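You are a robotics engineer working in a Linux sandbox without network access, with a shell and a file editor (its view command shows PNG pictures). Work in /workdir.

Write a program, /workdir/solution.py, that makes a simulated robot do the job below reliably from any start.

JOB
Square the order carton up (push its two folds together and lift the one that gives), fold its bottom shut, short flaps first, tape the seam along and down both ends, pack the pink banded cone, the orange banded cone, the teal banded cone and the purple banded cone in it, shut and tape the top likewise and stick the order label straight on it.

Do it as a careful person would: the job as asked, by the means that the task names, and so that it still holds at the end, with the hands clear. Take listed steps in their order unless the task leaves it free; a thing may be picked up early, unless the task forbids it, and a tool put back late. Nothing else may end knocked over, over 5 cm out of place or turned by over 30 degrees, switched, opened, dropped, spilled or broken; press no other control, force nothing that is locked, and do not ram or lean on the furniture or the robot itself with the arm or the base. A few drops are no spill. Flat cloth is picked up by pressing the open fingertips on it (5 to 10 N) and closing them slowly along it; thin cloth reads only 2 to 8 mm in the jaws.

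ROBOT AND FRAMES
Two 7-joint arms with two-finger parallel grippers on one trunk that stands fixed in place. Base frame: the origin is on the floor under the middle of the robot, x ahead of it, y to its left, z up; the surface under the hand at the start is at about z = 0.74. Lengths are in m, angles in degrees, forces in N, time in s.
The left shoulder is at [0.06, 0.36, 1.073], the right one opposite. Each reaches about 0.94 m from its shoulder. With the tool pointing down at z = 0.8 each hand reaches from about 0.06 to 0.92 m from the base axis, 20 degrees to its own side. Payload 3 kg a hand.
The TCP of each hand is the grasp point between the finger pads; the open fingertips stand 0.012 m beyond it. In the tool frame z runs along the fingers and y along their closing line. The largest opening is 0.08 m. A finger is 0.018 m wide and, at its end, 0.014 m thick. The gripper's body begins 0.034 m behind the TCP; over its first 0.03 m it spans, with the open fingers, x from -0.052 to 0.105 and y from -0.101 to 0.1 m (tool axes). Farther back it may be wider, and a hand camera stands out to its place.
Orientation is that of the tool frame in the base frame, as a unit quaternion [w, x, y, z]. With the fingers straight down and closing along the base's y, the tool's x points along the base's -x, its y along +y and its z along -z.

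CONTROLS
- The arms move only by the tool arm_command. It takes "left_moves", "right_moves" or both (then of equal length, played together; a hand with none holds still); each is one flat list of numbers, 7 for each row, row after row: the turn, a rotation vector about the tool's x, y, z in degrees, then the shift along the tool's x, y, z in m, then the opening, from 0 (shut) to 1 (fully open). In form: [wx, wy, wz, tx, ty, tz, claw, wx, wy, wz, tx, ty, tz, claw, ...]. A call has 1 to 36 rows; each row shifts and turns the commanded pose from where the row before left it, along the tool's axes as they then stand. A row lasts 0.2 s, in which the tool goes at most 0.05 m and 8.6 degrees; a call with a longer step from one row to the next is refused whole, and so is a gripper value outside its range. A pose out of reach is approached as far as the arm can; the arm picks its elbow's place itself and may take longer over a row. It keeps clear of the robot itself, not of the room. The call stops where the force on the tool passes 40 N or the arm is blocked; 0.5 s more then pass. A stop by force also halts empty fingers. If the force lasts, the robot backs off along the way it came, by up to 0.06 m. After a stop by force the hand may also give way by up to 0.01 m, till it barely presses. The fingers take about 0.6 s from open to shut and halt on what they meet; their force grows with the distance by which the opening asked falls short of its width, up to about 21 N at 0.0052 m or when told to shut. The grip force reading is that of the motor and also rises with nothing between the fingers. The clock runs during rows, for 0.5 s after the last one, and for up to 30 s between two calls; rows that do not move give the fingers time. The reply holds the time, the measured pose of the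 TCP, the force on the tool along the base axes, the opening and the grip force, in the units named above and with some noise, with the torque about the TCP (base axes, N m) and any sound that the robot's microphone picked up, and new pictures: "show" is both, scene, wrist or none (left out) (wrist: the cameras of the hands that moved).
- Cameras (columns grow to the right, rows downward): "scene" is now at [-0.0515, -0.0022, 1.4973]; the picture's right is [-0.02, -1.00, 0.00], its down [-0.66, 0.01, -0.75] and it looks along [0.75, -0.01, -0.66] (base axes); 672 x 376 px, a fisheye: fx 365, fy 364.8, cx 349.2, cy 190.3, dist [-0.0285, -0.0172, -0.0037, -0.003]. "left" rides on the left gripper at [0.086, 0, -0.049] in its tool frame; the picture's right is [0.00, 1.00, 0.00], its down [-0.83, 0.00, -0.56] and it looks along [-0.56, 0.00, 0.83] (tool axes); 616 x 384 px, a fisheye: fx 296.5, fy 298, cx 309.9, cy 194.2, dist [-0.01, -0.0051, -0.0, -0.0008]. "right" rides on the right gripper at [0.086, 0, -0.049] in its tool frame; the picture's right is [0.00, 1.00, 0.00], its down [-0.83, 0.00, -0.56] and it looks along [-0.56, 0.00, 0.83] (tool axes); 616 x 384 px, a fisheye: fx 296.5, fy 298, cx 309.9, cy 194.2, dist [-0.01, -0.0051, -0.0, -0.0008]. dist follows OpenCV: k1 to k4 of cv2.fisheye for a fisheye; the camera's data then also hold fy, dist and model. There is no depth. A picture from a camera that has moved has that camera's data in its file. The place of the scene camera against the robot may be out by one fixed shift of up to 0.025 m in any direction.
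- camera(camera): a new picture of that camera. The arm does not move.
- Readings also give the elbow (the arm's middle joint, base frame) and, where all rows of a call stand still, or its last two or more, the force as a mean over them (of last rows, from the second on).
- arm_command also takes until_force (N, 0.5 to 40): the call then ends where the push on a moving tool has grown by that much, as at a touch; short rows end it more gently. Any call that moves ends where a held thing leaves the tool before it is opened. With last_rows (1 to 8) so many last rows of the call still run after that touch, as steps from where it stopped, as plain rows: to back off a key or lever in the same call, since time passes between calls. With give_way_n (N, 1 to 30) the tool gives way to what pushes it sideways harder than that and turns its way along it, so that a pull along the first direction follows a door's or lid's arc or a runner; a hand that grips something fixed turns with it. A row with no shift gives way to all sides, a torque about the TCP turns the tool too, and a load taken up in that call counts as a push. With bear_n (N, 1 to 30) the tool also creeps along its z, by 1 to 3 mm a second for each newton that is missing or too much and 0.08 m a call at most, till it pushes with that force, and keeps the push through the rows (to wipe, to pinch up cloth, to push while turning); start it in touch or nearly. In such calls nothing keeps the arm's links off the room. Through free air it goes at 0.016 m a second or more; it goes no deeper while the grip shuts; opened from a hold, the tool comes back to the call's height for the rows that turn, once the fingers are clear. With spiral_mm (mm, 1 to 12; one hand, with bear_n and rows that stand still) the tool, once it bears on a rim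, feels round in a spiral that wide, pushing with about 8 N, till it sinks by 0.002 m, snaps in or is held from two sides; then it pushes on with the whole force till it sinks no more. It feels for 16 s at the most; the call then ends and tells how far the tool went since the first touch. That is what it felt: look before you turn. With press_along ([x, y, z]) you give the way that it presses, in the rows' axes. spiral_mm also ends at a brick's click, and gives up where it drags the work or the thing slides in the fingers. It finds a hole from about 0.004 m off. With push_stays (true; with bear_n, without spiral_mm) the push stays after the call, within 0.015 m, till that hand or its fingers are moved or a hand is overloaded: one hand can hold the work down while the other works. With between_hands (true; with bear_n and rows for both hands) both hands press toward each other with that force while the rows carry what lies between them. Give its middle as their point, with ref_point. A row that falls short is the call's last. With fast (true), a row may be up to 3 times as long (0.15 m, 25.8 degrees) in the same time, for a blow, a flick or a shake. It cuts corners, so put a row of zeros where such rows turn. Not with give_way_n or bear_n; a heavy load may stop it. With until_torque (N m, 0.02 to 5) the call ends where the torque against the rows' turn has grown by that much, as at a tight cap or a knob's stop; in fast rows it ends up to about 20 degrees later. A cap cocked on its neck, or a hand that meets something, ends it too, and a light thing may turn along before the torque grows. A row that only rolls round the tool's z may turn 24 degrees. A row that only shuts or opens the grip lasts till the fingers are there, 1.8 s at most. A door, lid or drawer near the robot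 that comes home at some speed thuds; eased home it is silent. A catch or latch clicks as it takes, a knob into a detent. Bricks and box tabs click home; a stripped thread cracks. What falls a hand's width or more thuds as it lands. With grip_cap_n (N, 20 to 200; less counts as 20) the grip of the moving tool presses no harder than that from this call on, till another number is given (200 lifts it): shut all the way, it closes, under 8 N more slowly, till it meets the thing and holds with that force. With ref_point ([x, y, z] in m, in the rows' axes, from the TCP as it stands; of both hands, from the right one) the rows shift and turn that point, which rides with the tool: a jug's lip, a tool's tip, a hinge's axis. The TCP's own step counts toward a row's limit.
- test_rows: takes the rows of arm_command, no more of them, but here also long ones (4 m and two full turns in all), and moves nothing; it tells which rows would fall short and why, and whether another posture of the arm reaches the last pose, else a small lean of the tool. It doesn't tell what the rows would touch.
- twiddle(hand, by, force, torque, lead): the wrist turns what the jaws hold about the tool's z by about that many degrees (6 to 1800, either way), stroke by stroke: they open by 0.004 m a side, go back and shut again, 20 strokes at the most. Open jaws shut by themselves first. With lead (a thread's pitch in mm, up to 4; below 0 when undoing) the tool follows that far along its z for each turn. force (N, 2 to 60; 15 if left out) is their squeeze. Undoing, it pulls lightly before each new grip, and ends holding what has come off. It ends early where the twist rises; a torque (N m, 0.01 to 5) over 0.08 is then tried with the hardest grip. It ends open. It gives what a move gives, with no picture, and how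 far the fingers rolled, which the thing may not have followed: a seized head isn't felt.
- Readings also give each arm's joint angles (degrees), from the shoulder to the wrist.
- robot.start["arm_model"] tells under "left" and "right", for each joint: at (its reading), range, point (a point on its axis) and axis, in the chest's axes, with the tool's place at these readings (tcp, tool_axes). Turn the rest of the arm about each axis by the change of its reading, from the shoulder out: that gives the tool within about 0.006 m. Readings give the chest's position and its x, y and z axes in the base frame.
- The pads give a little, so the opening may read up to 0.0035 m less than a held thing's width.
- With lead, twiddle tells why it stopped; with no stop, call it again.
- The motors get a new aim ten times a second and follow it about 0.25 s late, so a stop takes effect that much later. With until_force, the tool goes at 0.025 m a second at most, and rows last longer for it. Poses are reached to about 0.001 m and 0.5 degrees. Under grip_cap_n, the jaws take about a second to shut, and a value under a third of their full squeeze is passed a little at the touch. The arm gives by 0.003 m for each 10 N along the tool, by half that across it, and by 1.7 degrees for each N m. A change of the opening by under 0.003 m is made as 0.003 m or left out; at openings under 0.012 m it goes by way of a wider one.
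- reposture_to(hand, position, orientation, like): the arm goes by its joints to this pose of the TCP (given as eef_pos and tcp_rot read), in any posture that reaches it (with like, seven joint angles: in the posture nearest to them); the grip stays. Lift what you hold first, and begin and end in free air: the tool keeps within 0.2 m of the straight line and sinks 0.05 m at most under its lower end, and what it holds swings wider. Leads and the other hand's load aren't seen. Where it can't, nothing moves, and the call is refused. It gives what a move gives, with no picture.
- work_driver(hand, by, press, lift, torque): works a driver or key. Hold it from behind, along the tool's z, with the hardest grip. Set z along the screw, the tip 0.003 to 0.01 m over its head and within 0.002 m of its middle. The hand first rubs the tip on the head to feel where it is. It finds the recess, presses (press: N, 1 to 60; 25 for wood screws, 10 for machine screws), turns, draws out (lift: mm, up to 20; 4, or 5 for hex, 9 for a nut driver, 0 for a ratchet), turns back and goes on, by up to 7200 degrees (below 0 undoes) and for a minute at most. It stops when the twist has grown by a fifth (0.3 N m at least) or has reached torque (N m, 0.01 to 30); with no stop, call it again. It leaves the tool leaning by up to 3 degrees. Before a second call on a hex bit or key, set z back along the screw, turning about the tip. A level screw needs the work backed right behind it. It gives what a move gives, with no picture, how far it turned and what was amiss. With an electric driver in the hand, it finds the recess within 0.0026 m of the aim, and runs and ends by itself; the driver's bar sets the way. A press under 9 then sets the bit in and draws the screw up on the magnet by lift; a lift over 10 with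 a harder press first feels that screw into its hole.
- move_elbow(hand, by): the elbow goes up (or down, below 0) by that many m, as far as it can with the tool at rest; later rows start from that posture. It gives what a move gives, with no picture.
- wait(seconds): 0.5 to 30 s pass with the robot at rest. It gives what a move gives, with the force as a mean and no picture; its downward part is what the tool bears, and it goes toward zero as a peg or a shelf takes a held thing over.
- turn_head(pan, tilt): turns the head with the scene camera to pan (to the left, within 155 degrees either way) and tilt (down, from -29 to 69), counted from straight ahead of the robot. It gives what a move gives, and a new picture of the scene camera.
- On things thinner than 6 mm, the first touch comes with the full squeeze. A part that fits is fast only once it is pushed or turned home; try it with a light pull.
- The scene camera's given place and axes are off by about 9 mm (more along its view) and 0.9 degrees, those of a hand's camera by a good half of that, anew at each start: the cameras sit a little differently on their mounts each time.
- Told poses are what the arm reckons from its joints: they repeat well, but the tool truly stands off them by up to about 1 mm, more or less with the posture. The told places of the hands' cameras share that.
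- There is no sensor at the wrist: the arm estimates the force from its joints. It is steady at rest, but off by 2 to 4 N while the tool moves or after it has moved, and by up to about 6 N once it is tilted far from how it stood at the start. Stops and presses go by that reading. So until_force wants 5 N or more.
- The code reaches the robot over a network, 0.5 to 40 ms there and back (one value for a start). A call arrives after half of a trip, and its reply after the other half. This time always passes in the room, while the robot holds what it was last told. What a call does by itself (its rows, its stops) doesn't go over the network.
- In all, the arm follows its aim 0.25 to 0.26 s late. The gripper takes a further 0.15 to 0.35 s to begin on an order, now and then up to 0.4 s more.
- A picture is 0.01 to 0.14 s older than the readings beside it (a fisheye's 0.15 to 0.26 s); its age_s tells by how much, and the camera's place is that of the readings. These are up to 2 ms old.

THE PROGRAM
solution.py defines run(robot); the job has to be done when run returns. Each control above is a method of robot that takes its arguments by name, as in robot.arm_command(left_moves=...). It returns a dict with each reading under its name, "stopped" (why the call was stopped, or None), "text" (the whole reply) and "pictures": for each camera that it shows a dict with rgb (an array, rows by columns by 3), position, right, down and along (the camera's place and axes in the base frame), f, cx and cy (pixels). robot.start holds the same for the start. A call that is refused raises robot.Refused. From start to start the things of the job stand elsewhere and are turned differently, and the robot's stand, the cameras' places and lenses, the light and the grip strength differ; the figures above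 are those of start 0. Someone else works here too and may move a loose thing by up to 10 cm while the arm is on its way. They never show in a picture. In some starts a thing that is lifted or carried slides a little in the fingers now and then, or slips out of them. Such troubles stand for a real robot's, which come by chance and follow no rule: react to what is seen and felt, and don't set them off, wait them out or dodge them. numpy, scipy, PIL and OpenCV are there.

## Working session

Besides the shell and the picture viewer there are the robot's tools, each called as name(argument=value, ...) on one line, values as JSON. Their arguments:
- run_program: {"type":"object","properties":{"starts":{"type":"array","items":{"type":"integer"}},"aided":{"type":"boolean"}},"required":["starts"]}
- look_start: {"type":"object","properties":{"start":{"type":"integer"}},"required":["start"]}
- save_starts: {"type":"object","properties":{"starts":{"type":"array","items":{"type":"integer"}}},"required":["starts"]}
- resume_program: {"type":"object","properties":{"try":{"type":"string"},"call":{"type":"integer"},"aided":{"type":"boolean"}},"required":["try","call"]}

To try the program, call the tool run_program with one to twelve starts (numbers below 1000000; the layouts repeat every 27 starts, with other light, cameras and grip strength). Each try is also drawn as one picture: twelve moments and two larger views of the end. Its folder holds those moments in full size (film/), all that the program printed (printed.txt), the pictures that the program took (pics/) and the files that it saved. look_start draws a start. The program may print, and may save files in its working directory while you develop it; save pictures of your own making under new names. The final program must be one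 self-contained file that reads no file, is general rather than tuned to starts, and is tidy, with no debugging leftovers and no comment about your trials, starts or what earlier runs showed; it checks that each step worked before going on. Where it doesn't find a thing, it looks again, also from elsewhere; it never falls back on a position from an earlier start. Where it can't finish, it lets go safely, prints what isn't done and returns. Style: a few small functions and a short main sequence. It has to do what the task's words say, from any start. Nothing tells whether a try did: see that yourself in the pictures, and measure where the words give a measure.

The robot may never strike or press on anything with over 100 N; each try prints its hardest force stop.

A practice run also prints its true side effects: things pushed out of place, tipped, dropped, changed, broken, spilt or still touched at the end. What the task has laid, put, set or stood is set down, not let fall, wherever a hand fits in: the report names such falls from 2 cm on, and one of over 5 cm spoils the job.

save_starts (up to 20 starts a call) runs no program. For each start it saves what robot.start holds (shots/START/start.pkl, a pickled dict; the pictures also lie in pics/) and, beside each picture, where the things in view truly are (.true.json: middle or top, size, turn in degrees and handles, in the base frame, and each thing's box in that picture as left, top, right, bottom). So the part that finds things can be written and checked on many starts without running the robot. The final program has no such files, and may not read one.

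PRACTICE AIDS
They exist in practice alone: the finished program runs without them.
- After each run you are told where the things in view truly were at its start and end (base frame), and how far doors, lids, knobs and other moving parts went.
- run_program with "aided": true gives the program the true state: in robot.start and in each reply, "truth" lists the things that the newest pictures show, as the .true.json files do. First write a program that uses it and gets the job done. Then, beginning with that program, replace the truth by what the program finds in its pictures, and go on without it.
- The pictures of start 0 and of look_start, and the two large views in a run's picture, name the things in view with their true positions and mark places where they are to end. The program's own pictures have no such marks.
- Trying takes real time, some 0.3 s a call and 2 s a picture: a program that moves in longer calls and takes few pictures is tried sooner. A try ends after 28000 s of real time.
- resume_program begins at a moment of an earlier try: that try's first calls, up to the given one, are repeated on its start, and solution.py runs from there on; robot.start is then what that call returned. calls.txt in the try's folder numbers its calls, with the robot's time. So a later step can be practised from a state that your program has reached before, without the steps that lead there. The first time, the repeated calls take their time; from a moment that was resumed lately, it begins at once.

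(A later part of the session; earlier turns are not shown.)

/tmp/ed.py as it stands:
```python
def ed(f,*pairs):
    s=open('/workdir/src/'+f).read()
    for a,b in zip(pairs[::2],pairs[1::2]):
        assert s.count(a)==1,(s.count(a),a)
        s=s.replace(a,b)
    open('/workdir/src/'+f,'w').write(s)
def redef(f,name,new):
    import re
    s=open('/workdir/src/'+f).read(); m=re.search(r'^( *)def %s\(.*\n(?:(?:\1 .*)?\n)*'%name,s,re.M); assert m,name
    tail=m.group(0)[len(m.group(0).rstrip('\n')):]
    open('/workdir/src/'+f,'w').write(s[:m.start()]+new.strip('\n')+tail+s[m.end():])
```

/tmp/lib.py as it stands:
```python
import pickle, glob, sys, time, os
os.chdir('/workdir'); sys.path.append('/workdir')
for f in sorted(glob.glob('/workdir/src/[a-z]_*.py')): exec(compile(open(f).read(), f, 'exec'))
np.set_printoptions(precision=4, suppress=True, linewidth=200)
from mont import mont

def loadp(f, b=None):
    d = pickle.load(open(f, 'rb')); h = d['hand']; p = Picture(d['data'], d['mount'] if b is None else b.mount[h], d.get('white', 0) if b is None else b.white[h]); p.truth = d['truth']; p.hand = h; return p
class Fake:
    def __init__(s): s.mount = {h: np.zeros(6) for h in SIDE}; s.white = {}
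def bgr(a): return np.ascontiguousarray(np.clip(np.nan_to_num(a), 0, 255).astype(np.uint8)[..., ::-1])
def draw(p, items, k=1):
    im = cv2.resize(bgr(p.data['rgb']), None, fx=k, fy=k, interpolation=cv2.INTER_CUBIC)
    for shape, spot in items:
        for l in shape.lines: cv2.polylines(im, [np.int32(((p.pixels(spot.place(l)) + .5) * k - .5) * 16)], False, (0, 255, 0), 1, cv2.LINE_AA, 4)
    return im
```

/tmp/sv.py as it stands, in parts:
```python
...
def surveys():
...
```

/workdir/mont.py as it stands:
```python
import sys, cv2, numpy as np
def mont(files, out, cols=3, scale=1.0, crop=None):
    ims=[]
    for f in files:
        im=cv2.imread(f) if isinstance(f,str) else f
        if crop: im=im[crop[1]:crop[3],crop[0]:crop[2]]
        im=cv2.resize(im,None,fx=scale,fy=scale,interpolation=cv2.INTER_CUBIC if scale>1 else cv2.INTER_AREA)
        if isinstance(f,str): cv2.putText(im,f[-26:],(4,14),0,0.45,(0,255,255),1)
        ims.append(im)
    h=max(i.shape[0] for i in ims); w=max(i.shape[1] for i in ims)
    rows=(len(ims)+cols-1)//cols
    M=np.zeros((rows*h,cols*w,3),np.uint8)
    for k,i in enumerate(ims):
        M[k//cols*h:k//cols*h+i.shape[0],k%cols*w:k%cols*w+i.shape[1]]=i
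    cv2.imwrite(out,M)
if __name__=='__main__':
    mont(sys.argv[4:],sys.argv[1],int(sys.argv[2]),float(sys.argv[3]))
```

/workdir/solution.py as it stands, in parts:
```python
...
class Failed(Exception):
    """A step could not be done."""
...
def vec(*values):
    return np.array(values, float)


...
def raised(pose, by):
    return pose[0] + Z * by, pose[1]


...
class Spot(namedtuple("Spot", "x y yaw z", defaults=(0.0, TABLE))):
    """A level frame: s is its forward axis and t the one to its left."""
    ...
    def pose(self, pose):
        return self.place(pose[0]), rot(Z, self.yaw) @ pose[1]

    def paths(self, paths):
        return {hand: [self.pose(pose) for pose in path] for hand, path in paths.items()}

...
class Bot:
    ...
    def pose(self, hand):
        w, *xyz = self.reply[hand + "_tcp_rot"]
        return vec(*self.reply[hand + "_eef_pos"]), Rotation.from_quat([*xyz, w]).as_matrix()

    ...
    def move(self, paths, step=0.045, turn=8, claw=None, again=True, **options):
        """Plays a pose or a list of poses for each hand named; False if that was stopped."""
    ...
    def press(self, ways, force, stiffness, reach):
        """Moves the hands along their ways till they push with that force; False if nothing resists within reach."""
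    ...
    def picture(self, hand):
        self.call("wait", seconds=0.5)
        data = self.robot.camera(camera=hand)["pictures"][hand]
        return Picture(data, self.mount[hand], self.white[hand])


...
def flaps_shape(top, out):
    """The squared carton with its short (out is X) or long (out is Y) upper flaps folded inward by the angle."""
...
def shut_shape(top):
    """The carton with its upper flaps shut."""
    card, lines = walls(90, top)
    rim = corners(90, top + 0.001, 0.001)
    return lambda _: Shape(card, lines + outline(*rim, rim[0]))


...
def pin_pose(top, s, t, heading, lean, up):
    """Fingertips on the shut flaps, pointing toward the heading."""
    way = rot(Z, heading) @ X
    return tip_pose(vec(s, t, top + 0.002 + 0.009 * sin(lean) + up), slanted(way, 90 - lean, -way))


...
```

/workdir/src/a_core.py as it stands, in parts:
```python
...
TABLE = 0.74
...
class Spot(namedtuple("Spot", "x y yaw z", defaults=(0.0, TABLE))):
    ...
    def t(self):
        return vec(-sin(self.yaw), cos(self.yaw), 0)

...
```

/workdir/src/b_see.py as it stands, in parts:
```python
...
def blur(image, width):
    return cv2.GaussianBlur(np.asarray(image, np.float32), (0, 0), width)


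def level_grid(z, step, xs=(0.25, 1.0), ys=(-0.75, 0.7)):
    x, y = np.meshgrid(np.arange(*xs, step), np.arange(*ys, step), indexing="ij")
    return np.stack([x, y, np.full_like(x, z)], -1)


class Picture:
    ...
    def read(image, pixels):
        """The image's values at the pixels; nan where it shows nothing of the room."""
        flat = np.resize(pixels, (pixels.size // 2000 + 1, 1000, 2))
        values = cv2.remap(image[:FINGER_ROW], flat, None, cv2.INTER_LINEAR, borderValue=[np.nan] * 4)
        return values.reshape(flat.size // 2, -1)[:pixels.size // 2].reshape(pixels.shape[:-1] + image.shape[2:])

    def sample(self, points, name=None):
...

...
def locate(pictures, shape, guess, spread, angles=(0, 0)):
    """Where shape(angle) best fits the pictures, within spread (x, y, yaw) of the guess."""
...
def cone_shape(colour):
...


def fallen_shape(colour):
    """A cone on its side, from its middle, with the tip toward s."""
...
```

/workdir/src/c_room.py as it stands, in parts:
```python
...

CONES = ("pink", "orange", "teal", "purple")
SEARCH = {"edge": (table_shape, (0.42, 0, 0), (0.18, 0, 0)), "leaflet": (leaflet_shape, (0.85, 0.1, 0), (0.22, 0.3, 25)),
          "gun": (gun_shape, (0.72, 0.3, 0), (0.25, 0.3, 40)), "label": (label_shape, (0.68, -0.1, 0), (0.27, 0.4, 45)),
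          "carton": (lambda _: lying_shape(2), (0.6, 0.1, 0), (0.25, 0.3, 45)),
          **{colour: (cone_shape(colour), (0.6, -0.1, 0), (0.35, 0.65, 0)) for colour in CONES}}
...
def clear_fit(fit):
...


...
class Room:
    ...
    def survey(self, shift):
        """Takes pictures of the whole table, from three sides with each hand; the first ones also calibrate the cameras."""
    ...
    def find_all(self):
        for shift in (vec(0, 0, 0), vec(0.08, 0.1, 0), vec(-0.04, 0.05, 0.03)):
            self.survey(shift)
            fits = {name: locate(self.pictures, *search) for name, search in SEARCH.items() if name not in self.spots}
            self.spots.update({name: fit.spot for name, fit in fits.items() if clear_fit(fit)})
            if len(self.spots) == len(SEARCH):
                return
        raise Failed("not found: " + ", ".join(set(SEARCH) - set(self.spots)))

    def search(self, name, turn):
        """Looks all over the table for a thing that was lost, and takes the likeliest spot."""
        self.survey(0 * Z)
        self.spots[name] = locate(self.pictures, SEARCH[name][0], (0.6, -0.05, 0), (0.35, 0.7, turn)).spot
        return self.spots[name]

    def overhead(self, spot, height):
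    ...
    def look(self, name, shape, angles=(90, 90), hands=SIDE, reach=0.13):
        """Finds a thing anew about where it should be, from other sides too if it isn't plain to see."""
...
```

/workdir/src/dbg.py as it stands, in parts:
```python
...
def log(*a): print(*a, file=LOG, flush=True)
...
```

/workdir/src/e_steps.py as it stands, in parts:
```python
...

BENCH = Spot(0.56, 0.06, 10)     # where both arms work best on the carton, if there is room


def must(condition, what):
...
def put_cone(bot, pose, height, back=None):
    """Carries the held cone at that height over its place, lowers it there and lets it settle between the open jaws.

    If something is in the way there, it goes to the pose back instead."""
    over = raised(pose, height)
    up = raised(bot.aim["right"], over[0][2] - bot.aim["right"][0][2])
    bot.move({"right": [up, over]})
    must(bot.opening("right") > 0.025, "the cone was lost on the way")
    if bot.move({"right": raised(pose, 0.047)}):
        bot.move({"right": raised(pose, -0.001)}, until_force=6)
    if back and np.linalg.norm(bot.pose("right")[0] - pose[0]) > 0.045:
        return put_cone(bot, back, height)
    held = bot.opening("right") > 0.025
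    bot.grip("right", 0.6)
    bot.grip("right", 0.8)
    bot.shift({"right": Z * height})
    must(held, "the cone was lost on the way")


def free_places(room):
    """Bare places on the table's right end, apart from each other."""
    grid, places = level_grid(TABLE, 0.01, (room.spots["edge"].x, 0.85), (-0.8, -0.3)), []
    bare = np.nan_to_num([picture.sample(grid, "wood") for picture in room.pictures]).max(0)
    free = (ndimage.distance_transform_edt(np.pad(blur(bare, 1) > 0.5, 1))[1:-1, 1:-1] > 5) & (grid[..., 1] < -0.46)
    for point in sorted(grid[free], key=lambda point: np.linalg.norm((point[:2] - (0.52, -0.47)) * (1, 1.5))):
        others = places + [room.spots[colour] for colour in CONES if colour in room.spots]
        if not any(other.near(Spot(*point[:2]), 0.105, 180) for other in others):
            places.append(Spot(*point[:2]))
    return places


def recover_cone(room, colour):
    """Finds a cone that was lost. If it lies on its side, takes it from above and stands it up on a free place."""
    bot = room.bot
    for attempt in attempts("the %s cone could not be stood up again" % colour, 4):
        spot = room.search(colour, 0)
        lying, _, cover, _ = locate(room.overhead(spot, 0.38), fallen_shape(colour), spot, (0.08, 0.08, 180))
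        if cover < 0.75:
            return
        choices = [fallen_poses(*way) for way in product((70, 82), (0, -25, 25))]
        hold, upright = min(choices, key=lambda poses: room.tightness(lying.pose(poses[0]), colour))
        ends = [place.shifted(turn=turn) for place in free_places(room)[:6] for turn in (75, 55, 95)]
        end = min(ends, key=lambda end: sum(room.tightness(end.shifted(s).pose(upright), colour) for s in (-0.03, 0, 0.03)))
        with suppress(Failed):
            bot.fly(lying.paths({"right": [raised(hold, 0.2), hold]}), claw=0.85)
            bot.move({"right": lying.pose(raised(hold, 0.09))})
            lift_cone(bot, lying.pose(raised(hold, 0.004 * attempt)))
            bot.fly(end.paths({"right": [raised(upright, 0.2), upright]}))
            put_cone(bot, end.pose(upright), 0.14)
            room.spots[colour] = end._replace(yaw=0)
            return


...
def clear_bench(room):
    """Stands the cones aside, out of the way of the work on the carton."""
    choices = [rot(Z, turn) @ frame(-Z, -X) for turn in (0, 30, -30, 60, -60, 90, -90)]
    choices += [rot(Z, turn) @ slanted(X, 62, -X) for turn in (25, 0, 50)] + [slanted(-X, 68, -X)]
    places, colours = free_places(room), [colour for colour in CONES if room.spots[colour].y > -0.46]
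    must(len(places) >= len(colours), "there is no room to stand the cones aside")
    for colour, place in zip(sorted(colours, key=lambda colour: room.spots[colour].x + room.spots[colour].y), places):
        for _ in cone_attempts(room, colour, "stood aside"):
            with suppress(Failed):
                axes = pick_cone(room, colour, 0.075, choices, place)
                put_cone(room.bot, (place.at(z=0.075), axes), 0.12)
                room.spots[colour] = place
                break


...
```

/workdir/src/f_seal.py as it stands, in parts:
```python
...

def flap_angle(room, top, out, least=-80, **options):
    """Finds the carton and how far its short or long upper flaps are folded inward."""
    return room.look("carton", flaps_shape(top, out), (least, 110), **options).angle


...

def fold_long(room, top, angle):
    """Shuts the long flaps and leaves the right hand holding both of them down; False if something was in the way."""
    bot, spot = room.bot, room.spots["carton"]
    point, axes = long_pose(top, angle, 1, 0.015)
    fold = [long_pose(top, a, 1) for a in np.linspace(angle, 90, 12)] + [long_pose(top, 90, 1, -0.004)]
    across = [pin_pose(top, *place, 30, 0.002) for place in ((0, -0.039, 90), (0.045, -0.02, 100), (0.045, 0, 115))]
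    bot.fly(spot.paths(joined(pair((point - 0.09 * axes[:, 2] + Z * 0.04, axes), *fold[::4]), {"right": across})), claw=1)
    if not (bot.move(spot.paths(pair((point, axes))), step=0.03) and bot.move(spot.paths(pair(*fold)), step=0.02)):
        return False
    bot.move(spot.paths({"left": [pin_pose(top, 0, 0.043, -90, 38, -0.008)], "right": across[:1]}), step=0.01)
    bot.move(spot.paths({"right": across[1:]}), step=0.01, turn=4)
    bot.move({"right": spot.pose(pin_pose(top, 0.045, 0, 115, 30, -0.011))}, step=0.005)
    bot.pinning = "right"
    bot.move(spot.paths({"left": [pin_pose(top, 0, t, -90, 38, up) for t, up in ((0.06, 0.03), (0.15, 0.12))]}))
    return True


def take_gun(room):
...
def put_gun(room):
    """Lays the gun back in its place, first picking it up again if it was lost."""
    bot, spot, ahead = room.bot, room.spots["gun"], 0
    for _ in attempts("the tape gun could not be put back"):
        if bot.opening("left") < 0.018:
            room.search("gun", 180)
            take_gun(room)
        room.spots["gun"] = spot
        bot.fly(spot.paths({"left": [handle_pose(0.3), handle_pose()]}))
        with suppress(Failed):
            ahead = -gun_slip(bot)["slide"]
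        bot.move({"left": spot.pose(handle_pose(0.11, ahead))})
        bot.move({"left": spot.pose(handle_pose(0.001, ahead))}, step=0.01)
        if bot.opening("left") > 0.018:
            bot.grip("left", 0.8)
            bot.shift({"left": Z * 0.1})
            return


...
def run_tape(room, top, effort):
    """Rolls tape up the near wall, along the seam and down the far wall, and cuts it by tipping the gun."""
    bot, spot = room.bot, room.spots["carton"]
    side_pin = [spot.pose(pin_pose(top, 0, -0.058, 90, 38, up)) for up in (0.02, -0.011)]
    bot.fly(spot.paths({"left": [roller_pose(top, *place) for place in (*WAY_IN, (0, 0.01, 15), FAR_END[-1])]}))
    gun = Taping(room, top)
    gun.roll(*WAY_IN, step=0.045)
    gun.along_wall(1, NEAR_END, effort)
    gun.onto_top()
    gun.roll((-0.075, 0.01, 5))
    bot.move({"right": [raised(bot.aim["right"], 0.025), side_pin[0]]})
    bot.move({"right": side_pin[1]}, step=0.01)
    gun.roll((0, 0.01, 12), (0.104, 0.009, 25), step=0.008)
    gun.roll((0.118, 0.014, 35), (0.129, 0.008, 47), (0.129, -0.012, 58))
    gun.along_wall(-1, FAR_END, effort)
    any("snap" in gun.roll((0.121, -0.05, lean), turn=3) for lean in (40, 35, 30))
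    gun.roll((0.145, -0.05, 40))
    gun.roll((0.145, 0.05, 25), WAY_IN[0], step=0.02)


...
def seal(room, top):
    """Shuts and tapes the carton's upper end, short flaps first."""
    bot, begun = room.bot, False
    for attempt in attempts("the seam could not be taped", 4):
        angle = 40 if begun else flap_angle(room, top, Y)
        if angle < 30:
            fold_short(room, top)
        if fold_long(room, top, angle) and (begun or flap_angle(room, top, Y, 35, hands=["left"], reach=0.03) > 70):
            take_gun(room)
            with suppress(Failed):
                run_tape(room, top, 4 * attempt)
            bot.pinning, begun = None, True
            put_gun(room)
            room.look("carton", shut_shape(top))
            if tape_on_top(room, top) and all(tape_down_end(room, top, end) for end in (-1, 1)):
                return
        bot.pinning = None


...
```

```bash
cd /workdir; cat /tmp/sv.py | head -30; cat > /tmp/fp.py <<'EOF'
exec(open('/tmp/sv.py').read())
seen={}
for st,ps,T in surveys():
    k=int(st)%27
    if k in seen: continue
    grid=level_grid(TABLE,0.01,(0.25,0.95),(-0.95,-0.3))
    bare=np.nan_to_num([p.sample(grid,'wood') for p in ps]).max(0)
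    im=np.dstack([bare*255]*3); im[:,[49,39]]*=[0.3,0.3,1]; im[[15,35]]*=[0.3,1,0.3]
    seen[k]=cv2.resize(im[::-1,::-1].astype(np.uint8),None,fx=2.5,fy=2.5,interpolation=0)
    cv2.putText(seen[k],str(k),(5,20),0,0.6,(0,0,255),2)
L=[seen[k] for k in sorted(seen)]; L+=[0*L[0]]*(-len(L)%9)
cv2.imwrite('v/a.png',np.vstack([np.hstack([np.pad(x,((2,2),(2,2),(0,0)),constant_values=128) for x in L[i:i+9]]) for i in range(0,len(L),9)]))
EOF
python3 /tmp/fp.py
```

```text
exec(open('/tmp/lib.py').read())
import warnings; warnings.simplefilter('ignore')
def surveys():
    seen=set()
    for run in sorted(glob.glob('runs/0[3-9]*')+glob.glob('runs/1*'),reverse=True):
        st=run.split('start')[1]; al=sorted(glob.glob(run+'/p0*')); fs=[f for f in al if 'survey' in f]
        if st in seen or len(fs)<6 or 'p001' not in fs[0]: continue
        cal={}
        for f in al[6:]:
            d=pickle.load(open(f,'rb')); cal.setdefault(d['hand'],(d['mount'],d.get('white',0)))
            if len(cal)==2: break
        if len(cal)<2 or np.ndim(cal['left'][1])==0: continue
        seen.add(st)
        for k in range(0,len(fs),6):
            shots=[pickle.load(open(f,'rb')) for f in fs[k:k+6]]; T={}
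            for d in shots: T.update(d['truth'])
            if T and 'find_all' in fs[k] or k==0: yield st,[Picture(d['data'],*cal[d['hand']]) for d in shots],T
```

View /workdir/v/a.png

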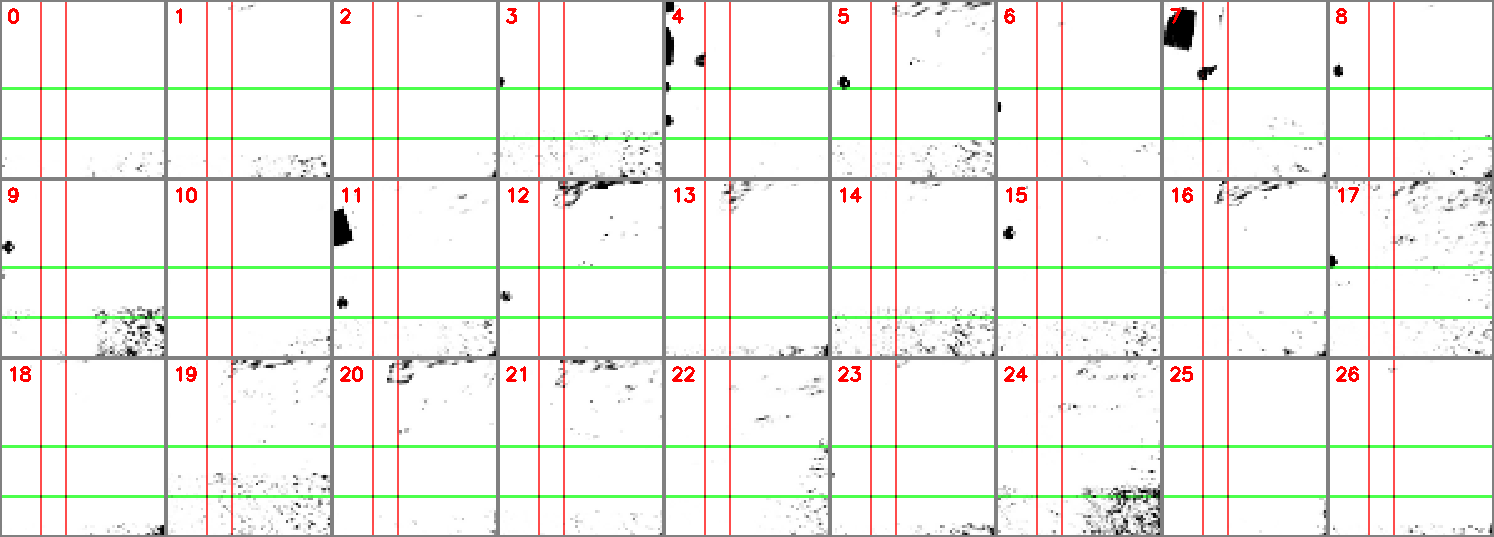

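```bash
cd /workdir; cat > /tmp/fp.py <<'EOF'
exec(open('/tmp/sv.py').read())
seen={}
for st,ps,T in surveys():
    k=int(st)%27
    if k in seen or k not in (0,4,7,10,12,13,18,19,26,11): continue
    grid=level_grid(TABLE,0.004,(0.15,1.05),(-1.2,-0.0))
    im=np.exp(np.nanmedian([p.sample(grid) for p in ps if p.eye[1]<0],0))-4
    im=bgr(im*1.2); im[:,[185,160]]=[0,0,255]; im[[62,112]]=[0,255,0]
    seen[k]=np.ascontiguousarray(im[::-1,::-1])
    cv2.putText(seen[k],str(k),(5,20),0,0.6,(0,0,255),2)
L=[seen[k] for k in sorted(seen)]; L+=[0*L[0]]*(-len(L)%5)
cv2.imwrite('v/a.png',np.vstack([np.hstack([np.pad(x,((2,2),(2,2),(0,0)),constant_values=128) for x in L[i:i+5]]) for i in range(0,len(L),5)]))
EOF
python3 /tmp/fp.py
```

```text
(no output)
```

View /workdir/v/a.png

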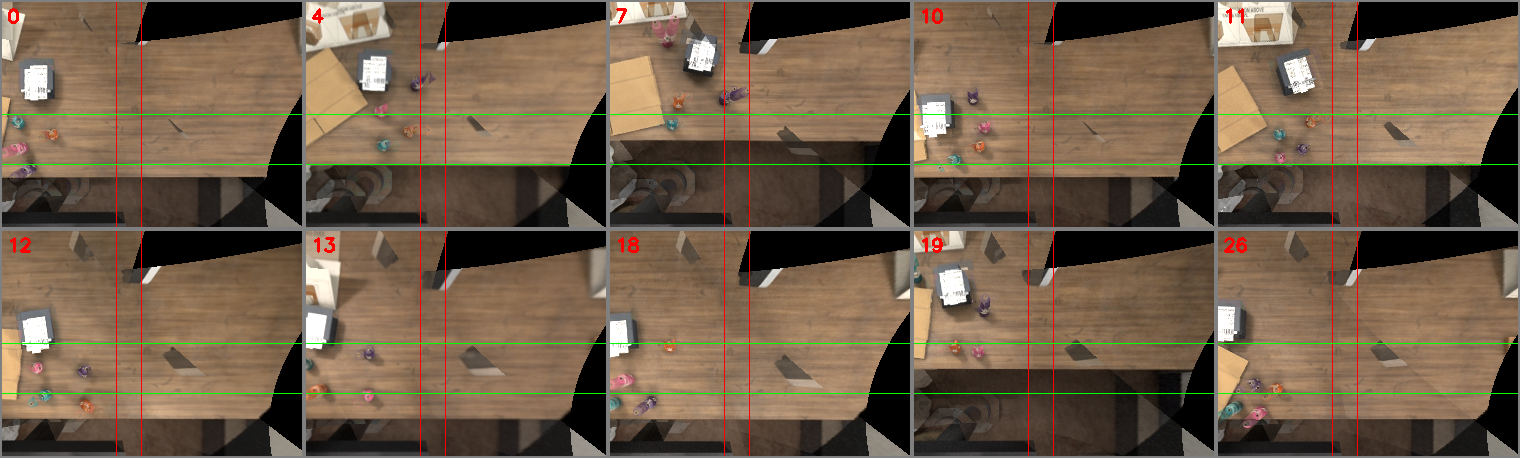

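```bash
cd /workdir; cat > /tmp/ls.py <<'EOF'
exec(open('/tmp/lib.py').read())
import warnings; warnings.simplefilter('ignore')
for run in sorted(glob.glob('runs/0[7-9]*')):
    fs=sorted(glob.glob(run+'/p*search.survey*'))
    for k in range(0,len(fs)-5,6):
        P=[loadp(f) for f in fs[k:k+6]]; T={}
        for p in P: T.update(p.truth)
        n0=int(os.path.basename(fs[k])[1:4])
        txt=open(run+'/log.txt').read()
        import re
        cols=re.findall(r'fit \S*search \[\] (\S+)',txt)
        if k//6>=len(cols) or cols[k//6] not in CONES: continue
        c=cols[k//6]; t=T.get(c+' banded cone')
        if not t: continue
        out=''
        for sh,turn in ((cone_shape(c),0),(fallen_shape(c),180)):
            t0=time.time(); f=locate(P,sh,(0.6,-0.15,0),(0.35,0.75,turn))
            out+=' | err %3.0f c%.2f s%.2f %.1fs'%(np.hypot(f.spot.x-t['centre'][0],f.spot.y-t['centre'][1])*1000,f.cover,f.sharpness,time.time()-t0)
        grid=level_grid(TABLE+0.03,0.01,ys=(-0.9,0.6))
        seen=blur(np.sqrt(np.nan_to_num([blur(np.nan_to_num(p.sample(grid,c)),1.5) for p in P])).sum(0),1)
        g=grid.reshape(-1,3)[seen.argmax()]; d=np.hypot(*(grid[...,:2]-t['centre'][:2]).transpose(2,0,1))
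        print(run[5:],c,t['centre'],t.get('tilt'),out,'| blob err %.0f peak %.2f other %.2f'%(np.hypot(*(g[:2]-t['centre'][:2]))*1000,seen.max(),seen[d>0.12].max()))
EOF
python3 /tmp/ls.py
```

```text
082_start115 orange [0.715, -0.55, 0.787] 0  | err   1 c0.73 s0.55 0.6s | err 624 c0.26 s0.64 0.4s | blob err 47 peak 1.33 other 0.91
082_start120 pink [0.497, -0.148, 0.787] 0  | err   2 c0.82 s0.67 0.5s | err 305 c0.50 s0.46 0.4s | blob err 4 peak 2.47 other 0.14
082_start126 purple [0.369, -0.171, 0.787] 0  | err   1 c0.66 s0.53 0.5s | err 465 c0.50 s0.34 0.4s | blob err 9 peak 2.33 other 0.19
083_start142 pink [0.879, -0.23, 0.787] 0  | err   3 c0.70 s0.69 0.5s | err 172 c0.50 s0.52 0.4s | blob err 21 peak 2.36 other 0.44
083_start142 teal [0.6, -0.561, 0.787] 0  | err  22 c0.58 s0.57 0.5s | err 263 c0.50 s0.51 0.4s | blob err 40 peak 2.03 other 0.56
083_start153 teal [0.365, -0.031, 0.787] 0  | err   2 c0.81 s0.65 0.5s | err 430 c0.44 s0.60 0.4s | blob err 12 peak 2.52 other 0.35
083_start153 orange [0.583, -0.242, 0.787] 0  | err   1 c0.70 s0.65 0.6s | err 364 c0.50 s0.35 0.4s | blob err 11 peak 2.45 other 1.03
084_start153 purple [0.435, -0.299, 0.787] 0  | err   1 c0.72 s0.59 0.6s | err 498 c0.50 s0.36 0.4s | blob err 12 peak 2.36 other 0.42
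087_start153 orange [0.583, -0.242, 0.787] 0  | err   1 c0.68 s0.67 0.6s | err 362 c0.46 s0.46 0.4s | blob err 11 peak 2.46 other 0.95
088_start193 orange [0.518, -0.415, 0.787] 0  | err   1 c0.75 s0.60 0.5s | err 542 c0.44 s0.55 0.4s | blob err 15 peak 2.30 other 1.09
088_start193 teal [0.476, -0.31, 0.787] 0  | err   1 c0.81 s0.67 0.6s | err 495 c0.45 s0.55 0.4s | blob err 11 peak 2.54 other 0.21
088_start198 pink [0.567, -0.223, 0.787] 0  | err   2 c0.82 s0.69 0.6s | err 148 c0.39 s0.56 0.4s | blob err 8 peak 2.55 other 0.37
089_start206 teal [0.635, -0.469, 0.787] 0  | err   1 c0.77 s0.56 0.6s | err 521 c0.43 s0.43 0.4s | blob err 26 peak 2.47 other 0.41
089_start208 teal [0.765, -0.325, 0.787] 0  | err   3 c0.79 s0.63 0.6s | err 140 c0.50 s0.54 0.4s | blob err 29 peak 2.76 other 0.21
089_start224 orange [0.541, -0.345, 0.787] 0  | err   1 c0.70 s0.66 0.5s | err 460 c0.26 s0.57 0.4s | blob err 5 peak 2.28 other 1.00
090_start213 orange [0.519, -0.471, 0.787] 0  | err  21 c0.51 s0.48 0.5s | err 550 c0.46 s0.40 0.4s | blob err 29 peak 2.02 other 0.93
091_start231 pink [0.536, -0.325, 0.758] 95  | err 193 c0.00 s0.36 0.6s | err 489 c0.42 s0.54 0.4s | blob err 26 peak 1.98 other 1.03
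091_start231 pink [0.536, -0.325, 0.758] 95  | err 194 c0.00 s0.35 0.6s | err 488 c0.45 s0.51 0.4s | blob err 26 peak 1.98 other 0.88
091_start231 pink [0.536, -0.325, 0.758] 95  | err 192 c0.00 s0.36 0.6s | err   7 c0.65 s0.48 0.4s | blob err 26 peak 1.98 other 0.86
091_start231 pink [0.536, -0.325, 0.758] 95  | err 193 c0.00 s0.36 0.6s | err 489 c0.42 s0.54 0.4s | blob err 26 peak 1.99 other 0.86
092_start231 pink [0.535, -0.323, 0.758] 95  | err  26 c0.31 s0.33 0.6s | err 489 c0.42 s0.53 0.4s | blob err 25 peak 1.97 other 0.94
092_start231 pink [0.479, -0.341, 0.758] 95  | err   2 c0.42 s0.48 0.6s | err   4 c0.68 s0.61 0.4s | blob err 29 peak 2.51 other 1.02
092_start231 pink [0.479, -0.341, 0.758] 95  | err   2 c0.49 s0.48 0.6s | err   3 c0.79 s0.72 0.4s | blob err 21 peak 2.71 other 0.91
092_start231 orange [0.496, -0.261, 0.758] 95  | err  10 c0.43 s0.42 0.6s | err 482 c0.46 s0.52 0.4s | blob err 29 peak 2.46 other 1.09
092_start231 orange [0.499, -0.534, 0.758] 95  | err  59 c0.23 s0.57 0.6s | err 673 c0.47 s0.50 0.4s | blob err 14 peak 1.87 other 1.06
092_start231 orange [0.499, -0.534, 0.758] 95  | err  59 c0.21 s0.56 0.6s | err 671 c0.44 s0.51 0.4s | blob err 14 peak 1.84 other 1.05
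092_start231 orange [0.499, -0.534, 0.758] 95  | err  56 c0.20 s0.53 0.6s | err 675 c0.46 s0.51 0.4s | blob err 14 peak 1.87 other 1.01
092_start231 orange [0.499, -0.534, 0.758] 95  | err  37 c0.08 s0.57 0.6s | err 671 c0.44 s0.51 0.4s | blob err 14 peak 1.88 other 1.04
093_start231 pink [0.535, -0.324, 0.758] 95  | err  26 c0.30 s0.34 0.6s | err 490 c0.42 s0.54 0.4s | blob err 25 peak 1.98 other 1.02
093_start231 pink [0.535, -0.324, 0.758] 95  | err  26 c0.30 s0.33 0.6s | err   7 c0.62 s0.48 0.3s | blob err 25 peak 1.96 other 0.95
093_start231 pink [0.535, -0.324, 0.758] 95  | err 191 c0.00 s0.36 0.5s | err 483 c0.39 s0.48 0.4s | blob err 25 peak 1.98 other 0.95
093_start231 orange [0.494, -0.262, 0.758] 95  | err  10 c0.44 s0.41 0.5s | err   4 c0.77 s0.61 0.4s | blob err 29 peak 2.43 other 1.03
093_start231 teal [0.457, -0.36, 0.758] 95  | err 240 c0.00 s0.39 0.5s | err   1 c0.96 s0.66 0.4s | blob err 25 peak 2.71 other 0.36
093_start231 purple [0.615, -0.514, 0.758] 95  | err  57 c0.24 s0.47 0.5s | err 596 c0.48 s0.50 0.4s | blob err 15 peak 1.87 other 0.64
094_start1000 purple [0.513, -0.218, 0.787] 0  | err   2 c0.71 s0.57 0.5s | err 450 c0.42 s0.50 0.4s | blob err 4 peak 2.32 other 0.27
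094_start1009 pink [0.452, -0.133, 0.787] 0  | err   0 c0.56 s0.60 0.5s | err 428 c0.47 s0.45 0.4s | blob err 4 peak 1.83 other 0.75
094_start1011 purple [0.645, -0.423, 0.758] 95  | err 294 c0.00 s0.41 0.6s | err   4 c0.78 s0.62 0.4s | blob err 20 peak 2.56 other 0.52
094_start1011 purple [0.517, -0.467, 0.787] 0  | err  20 c0.51 s0.49 0.6s | err 582 c0.48 s0.42 0.4s | blob err 23 peak 2.15 other 0.34
094_start1017 teal [0.405, -0.537, 0.758] 95  | err  60 c0.27 s0.42 0.6s | err 774 c0.41 s0.60 0.4s | blob err 18 peak 1.94 other 0.20
094_start1017 teal [0.405, -0.537, 0.758] 95  | err  80 c0.16 s0.44 0.6s | err 774 c0.40 s0.60 0.4s | blob err 18 peak 1.94 other 0.20
```

```bash
cd /workdir; cat > /tmp/e1.py <<'EOF'
exec(open('/tmp/ed.py').read())
ed('c_room.py','''        for shift in (vec(0, 0, 0), vec(0.08, 0.1, 0), vec(-0.04, 0.05, 0.03)):
            self.survey(shift)
            fits''','''        for shift in SURVEYS:
            self.survey(shift)
            fits''',
'''    def search(self, name, turn):
        """Looks all over the table for a thing that was lost, and takes the likeliest spot."""
        self.survey(0 * Z)
        self.spots[name] = locate(self.pictures, SEARCH[name][0], (0.6, -0.05, 0), (0.35, 0.7, turn)).spot
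        return self.spots[name]
''','''    def search(self, name):
        """Looks all over the table for the gun or a cone that was lost; a cone is told by its colour, however it lies."""
        grid = level_grid(TABLE + 0.03, 0.01, ys=(-0.9, 0.6))
        for shift in SURVEYS:
            self.survey(shift)
            if name in CONES:
                seen = blur(sum(np.sqrt(blur(np.nan_to_num(picture.sample(grid, name)), 1.5)) for picture in self.pictures), 1)
                spot, found = Spot(*grid.reshape(-1, 3)[seen.argmax(), :2]), seen.max() > 1.2
            else:
                fit = locate(self.pictures, SEARCH[name][0], (0.6, -0.05, 0), (0.35, 0.7, 180))
                spot, found = fit.spot, clear_fit(fit)
            if found:
                self.spots[name] = spot
                return spot
        raise Failed("not found again: " + name)
''',
'''CONES = ("pink", "orange", "teal", "purple")
''','''CONES = ("pink", "orange", "teal", "purple")
SURVEYS = vec(0, 0, 0), vec(0.08, 0.1, 0), vec(-0.04, 0.05, 0.03)    # shifts of the views, to look again from elsewhere
''')
ed('e_steps.py','room.search(colour, 0)','room.search(colour)',
'''BENCH = Spot(0.56, 0.06, 10)     # where both arms work best on the carton, if there is room
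''','''BENCH = Spot(0.56, 0.06, 10)     # where both arms work best on the carton, if there is room
ASIDE = -0.59                    # the right wrist stays to the left of this while it does
''',
'''(room.spots["edge"].x, 0.85), (-0.8, -0.3)), []''','''(room.spots["edge"].x, 0.85), (-0.88, -0.5)), []''',
'''(grid[..., 1] < -0.46)''','''(grid[..., 1] < ASIDE)''',
'''(point[:2] - (0.52, -0.47)) * (1, 1.5)''','''(point[:2] - (0.52, ASIDE)) * (1, 1.5)''',
'''room.spots[colour].y > -0.46]''','''room.spots[colour].y > ASIDE]''',
'''    if bot.move({"right": raised(pose, 0.047)}):
        bot.move({"right": raised(pose, -0.001)}, until_force=6)
''','''    free = bot.move({"right": raised(pose, 0.047)})
    for force in (6, 11):
        if free and bot.pose("right")[0][2] > pose[0][2] + 0.012:
            bot.move({"right": raised(pose, -0.001)}, until_force=force)
''')
ed('f_seal.py','room.search("gun", 180)','room.search("gun")',
'''    bot.move({"right": spot.pose(pin_pose(top, 0.045, 0, 115, 30, -0.011))}, step=0.005)
    bot.pinning = "right"
    bot.move(spot.paths({"left": [pin_pose(top, 0, t, -90, 38, up) for t, up in ((0.06, 0.03), (0.15, 0.12))]}))
    return True
''','''    held = bear_down(bot)
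    bot.move(spot.paths({"left": [pin_pose(top, 0, t, -90, 38, up) for t, up in ((0.06, 0.03), (0.15, 0.12))]}))
    return held
''',
'''def fold_long(''','''def bear_down(bot):
    """Holds the shut flaps, and with them the carton, down under the right hand; False if it meets nothing."""
    bot.pinning = "right"
    return bot.press({"right": -Z}, 22, 3400, 0.021)


def fold_long(''',
'''for up in (0.02, -0.011)]''','''for up in (0.02, 0)]''',
'''    bot.move({"right": [raised(bot.aim["right"], 0.025), side_pin[0]]})
    bot.move({"right": side_pin[1]}, step=0.01)
''','''    bot.move({"right": [raised(bot.aim["right"], 0.025), side_pin[0]]})
    bot.move({"right": side_pin[1]}, step=0.01)
    bear_down(bot)
''',
'''        if fold_long(room, top, angle) and (begun or flap_angle(room, top, Y, 35, hands=["left"], reach=0.03) > 70):
            take_gun(room)
''','''        if fold_long(room, top, angle):
            room.look("carton", shut_shape(top), hands=["left"], reach=0.03)
            take_gun(room)
''',
'''def flap_angle(room, top, out, least=-80, **options):''','''def flap_angle(room, top, out):''',
'''flaps_shape(top, out), (least, 110), **options).angle''','''flaps_shape(top, out), (-80, 110)).angle''')
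EOF
python3 /tmp/e1.py; cat src/t1.py; ./mk.sh src/[a-z]_*.py src/dbg.py src/t1.py; python3 -m pyflakes solution.py 2>/dev/null | head; python3 -c "import ast;ast.parse(open('solution.py').read())"
```

```text
KEYS = 'find bench open stand square short bottom flip splay pack top label'.split()
STEPS = [(k, f) for k, (_, f) in zip(KEYS, STEPS)] + [('end', let_go)]
def run(robot): dev_run(robot, STEPS)
```

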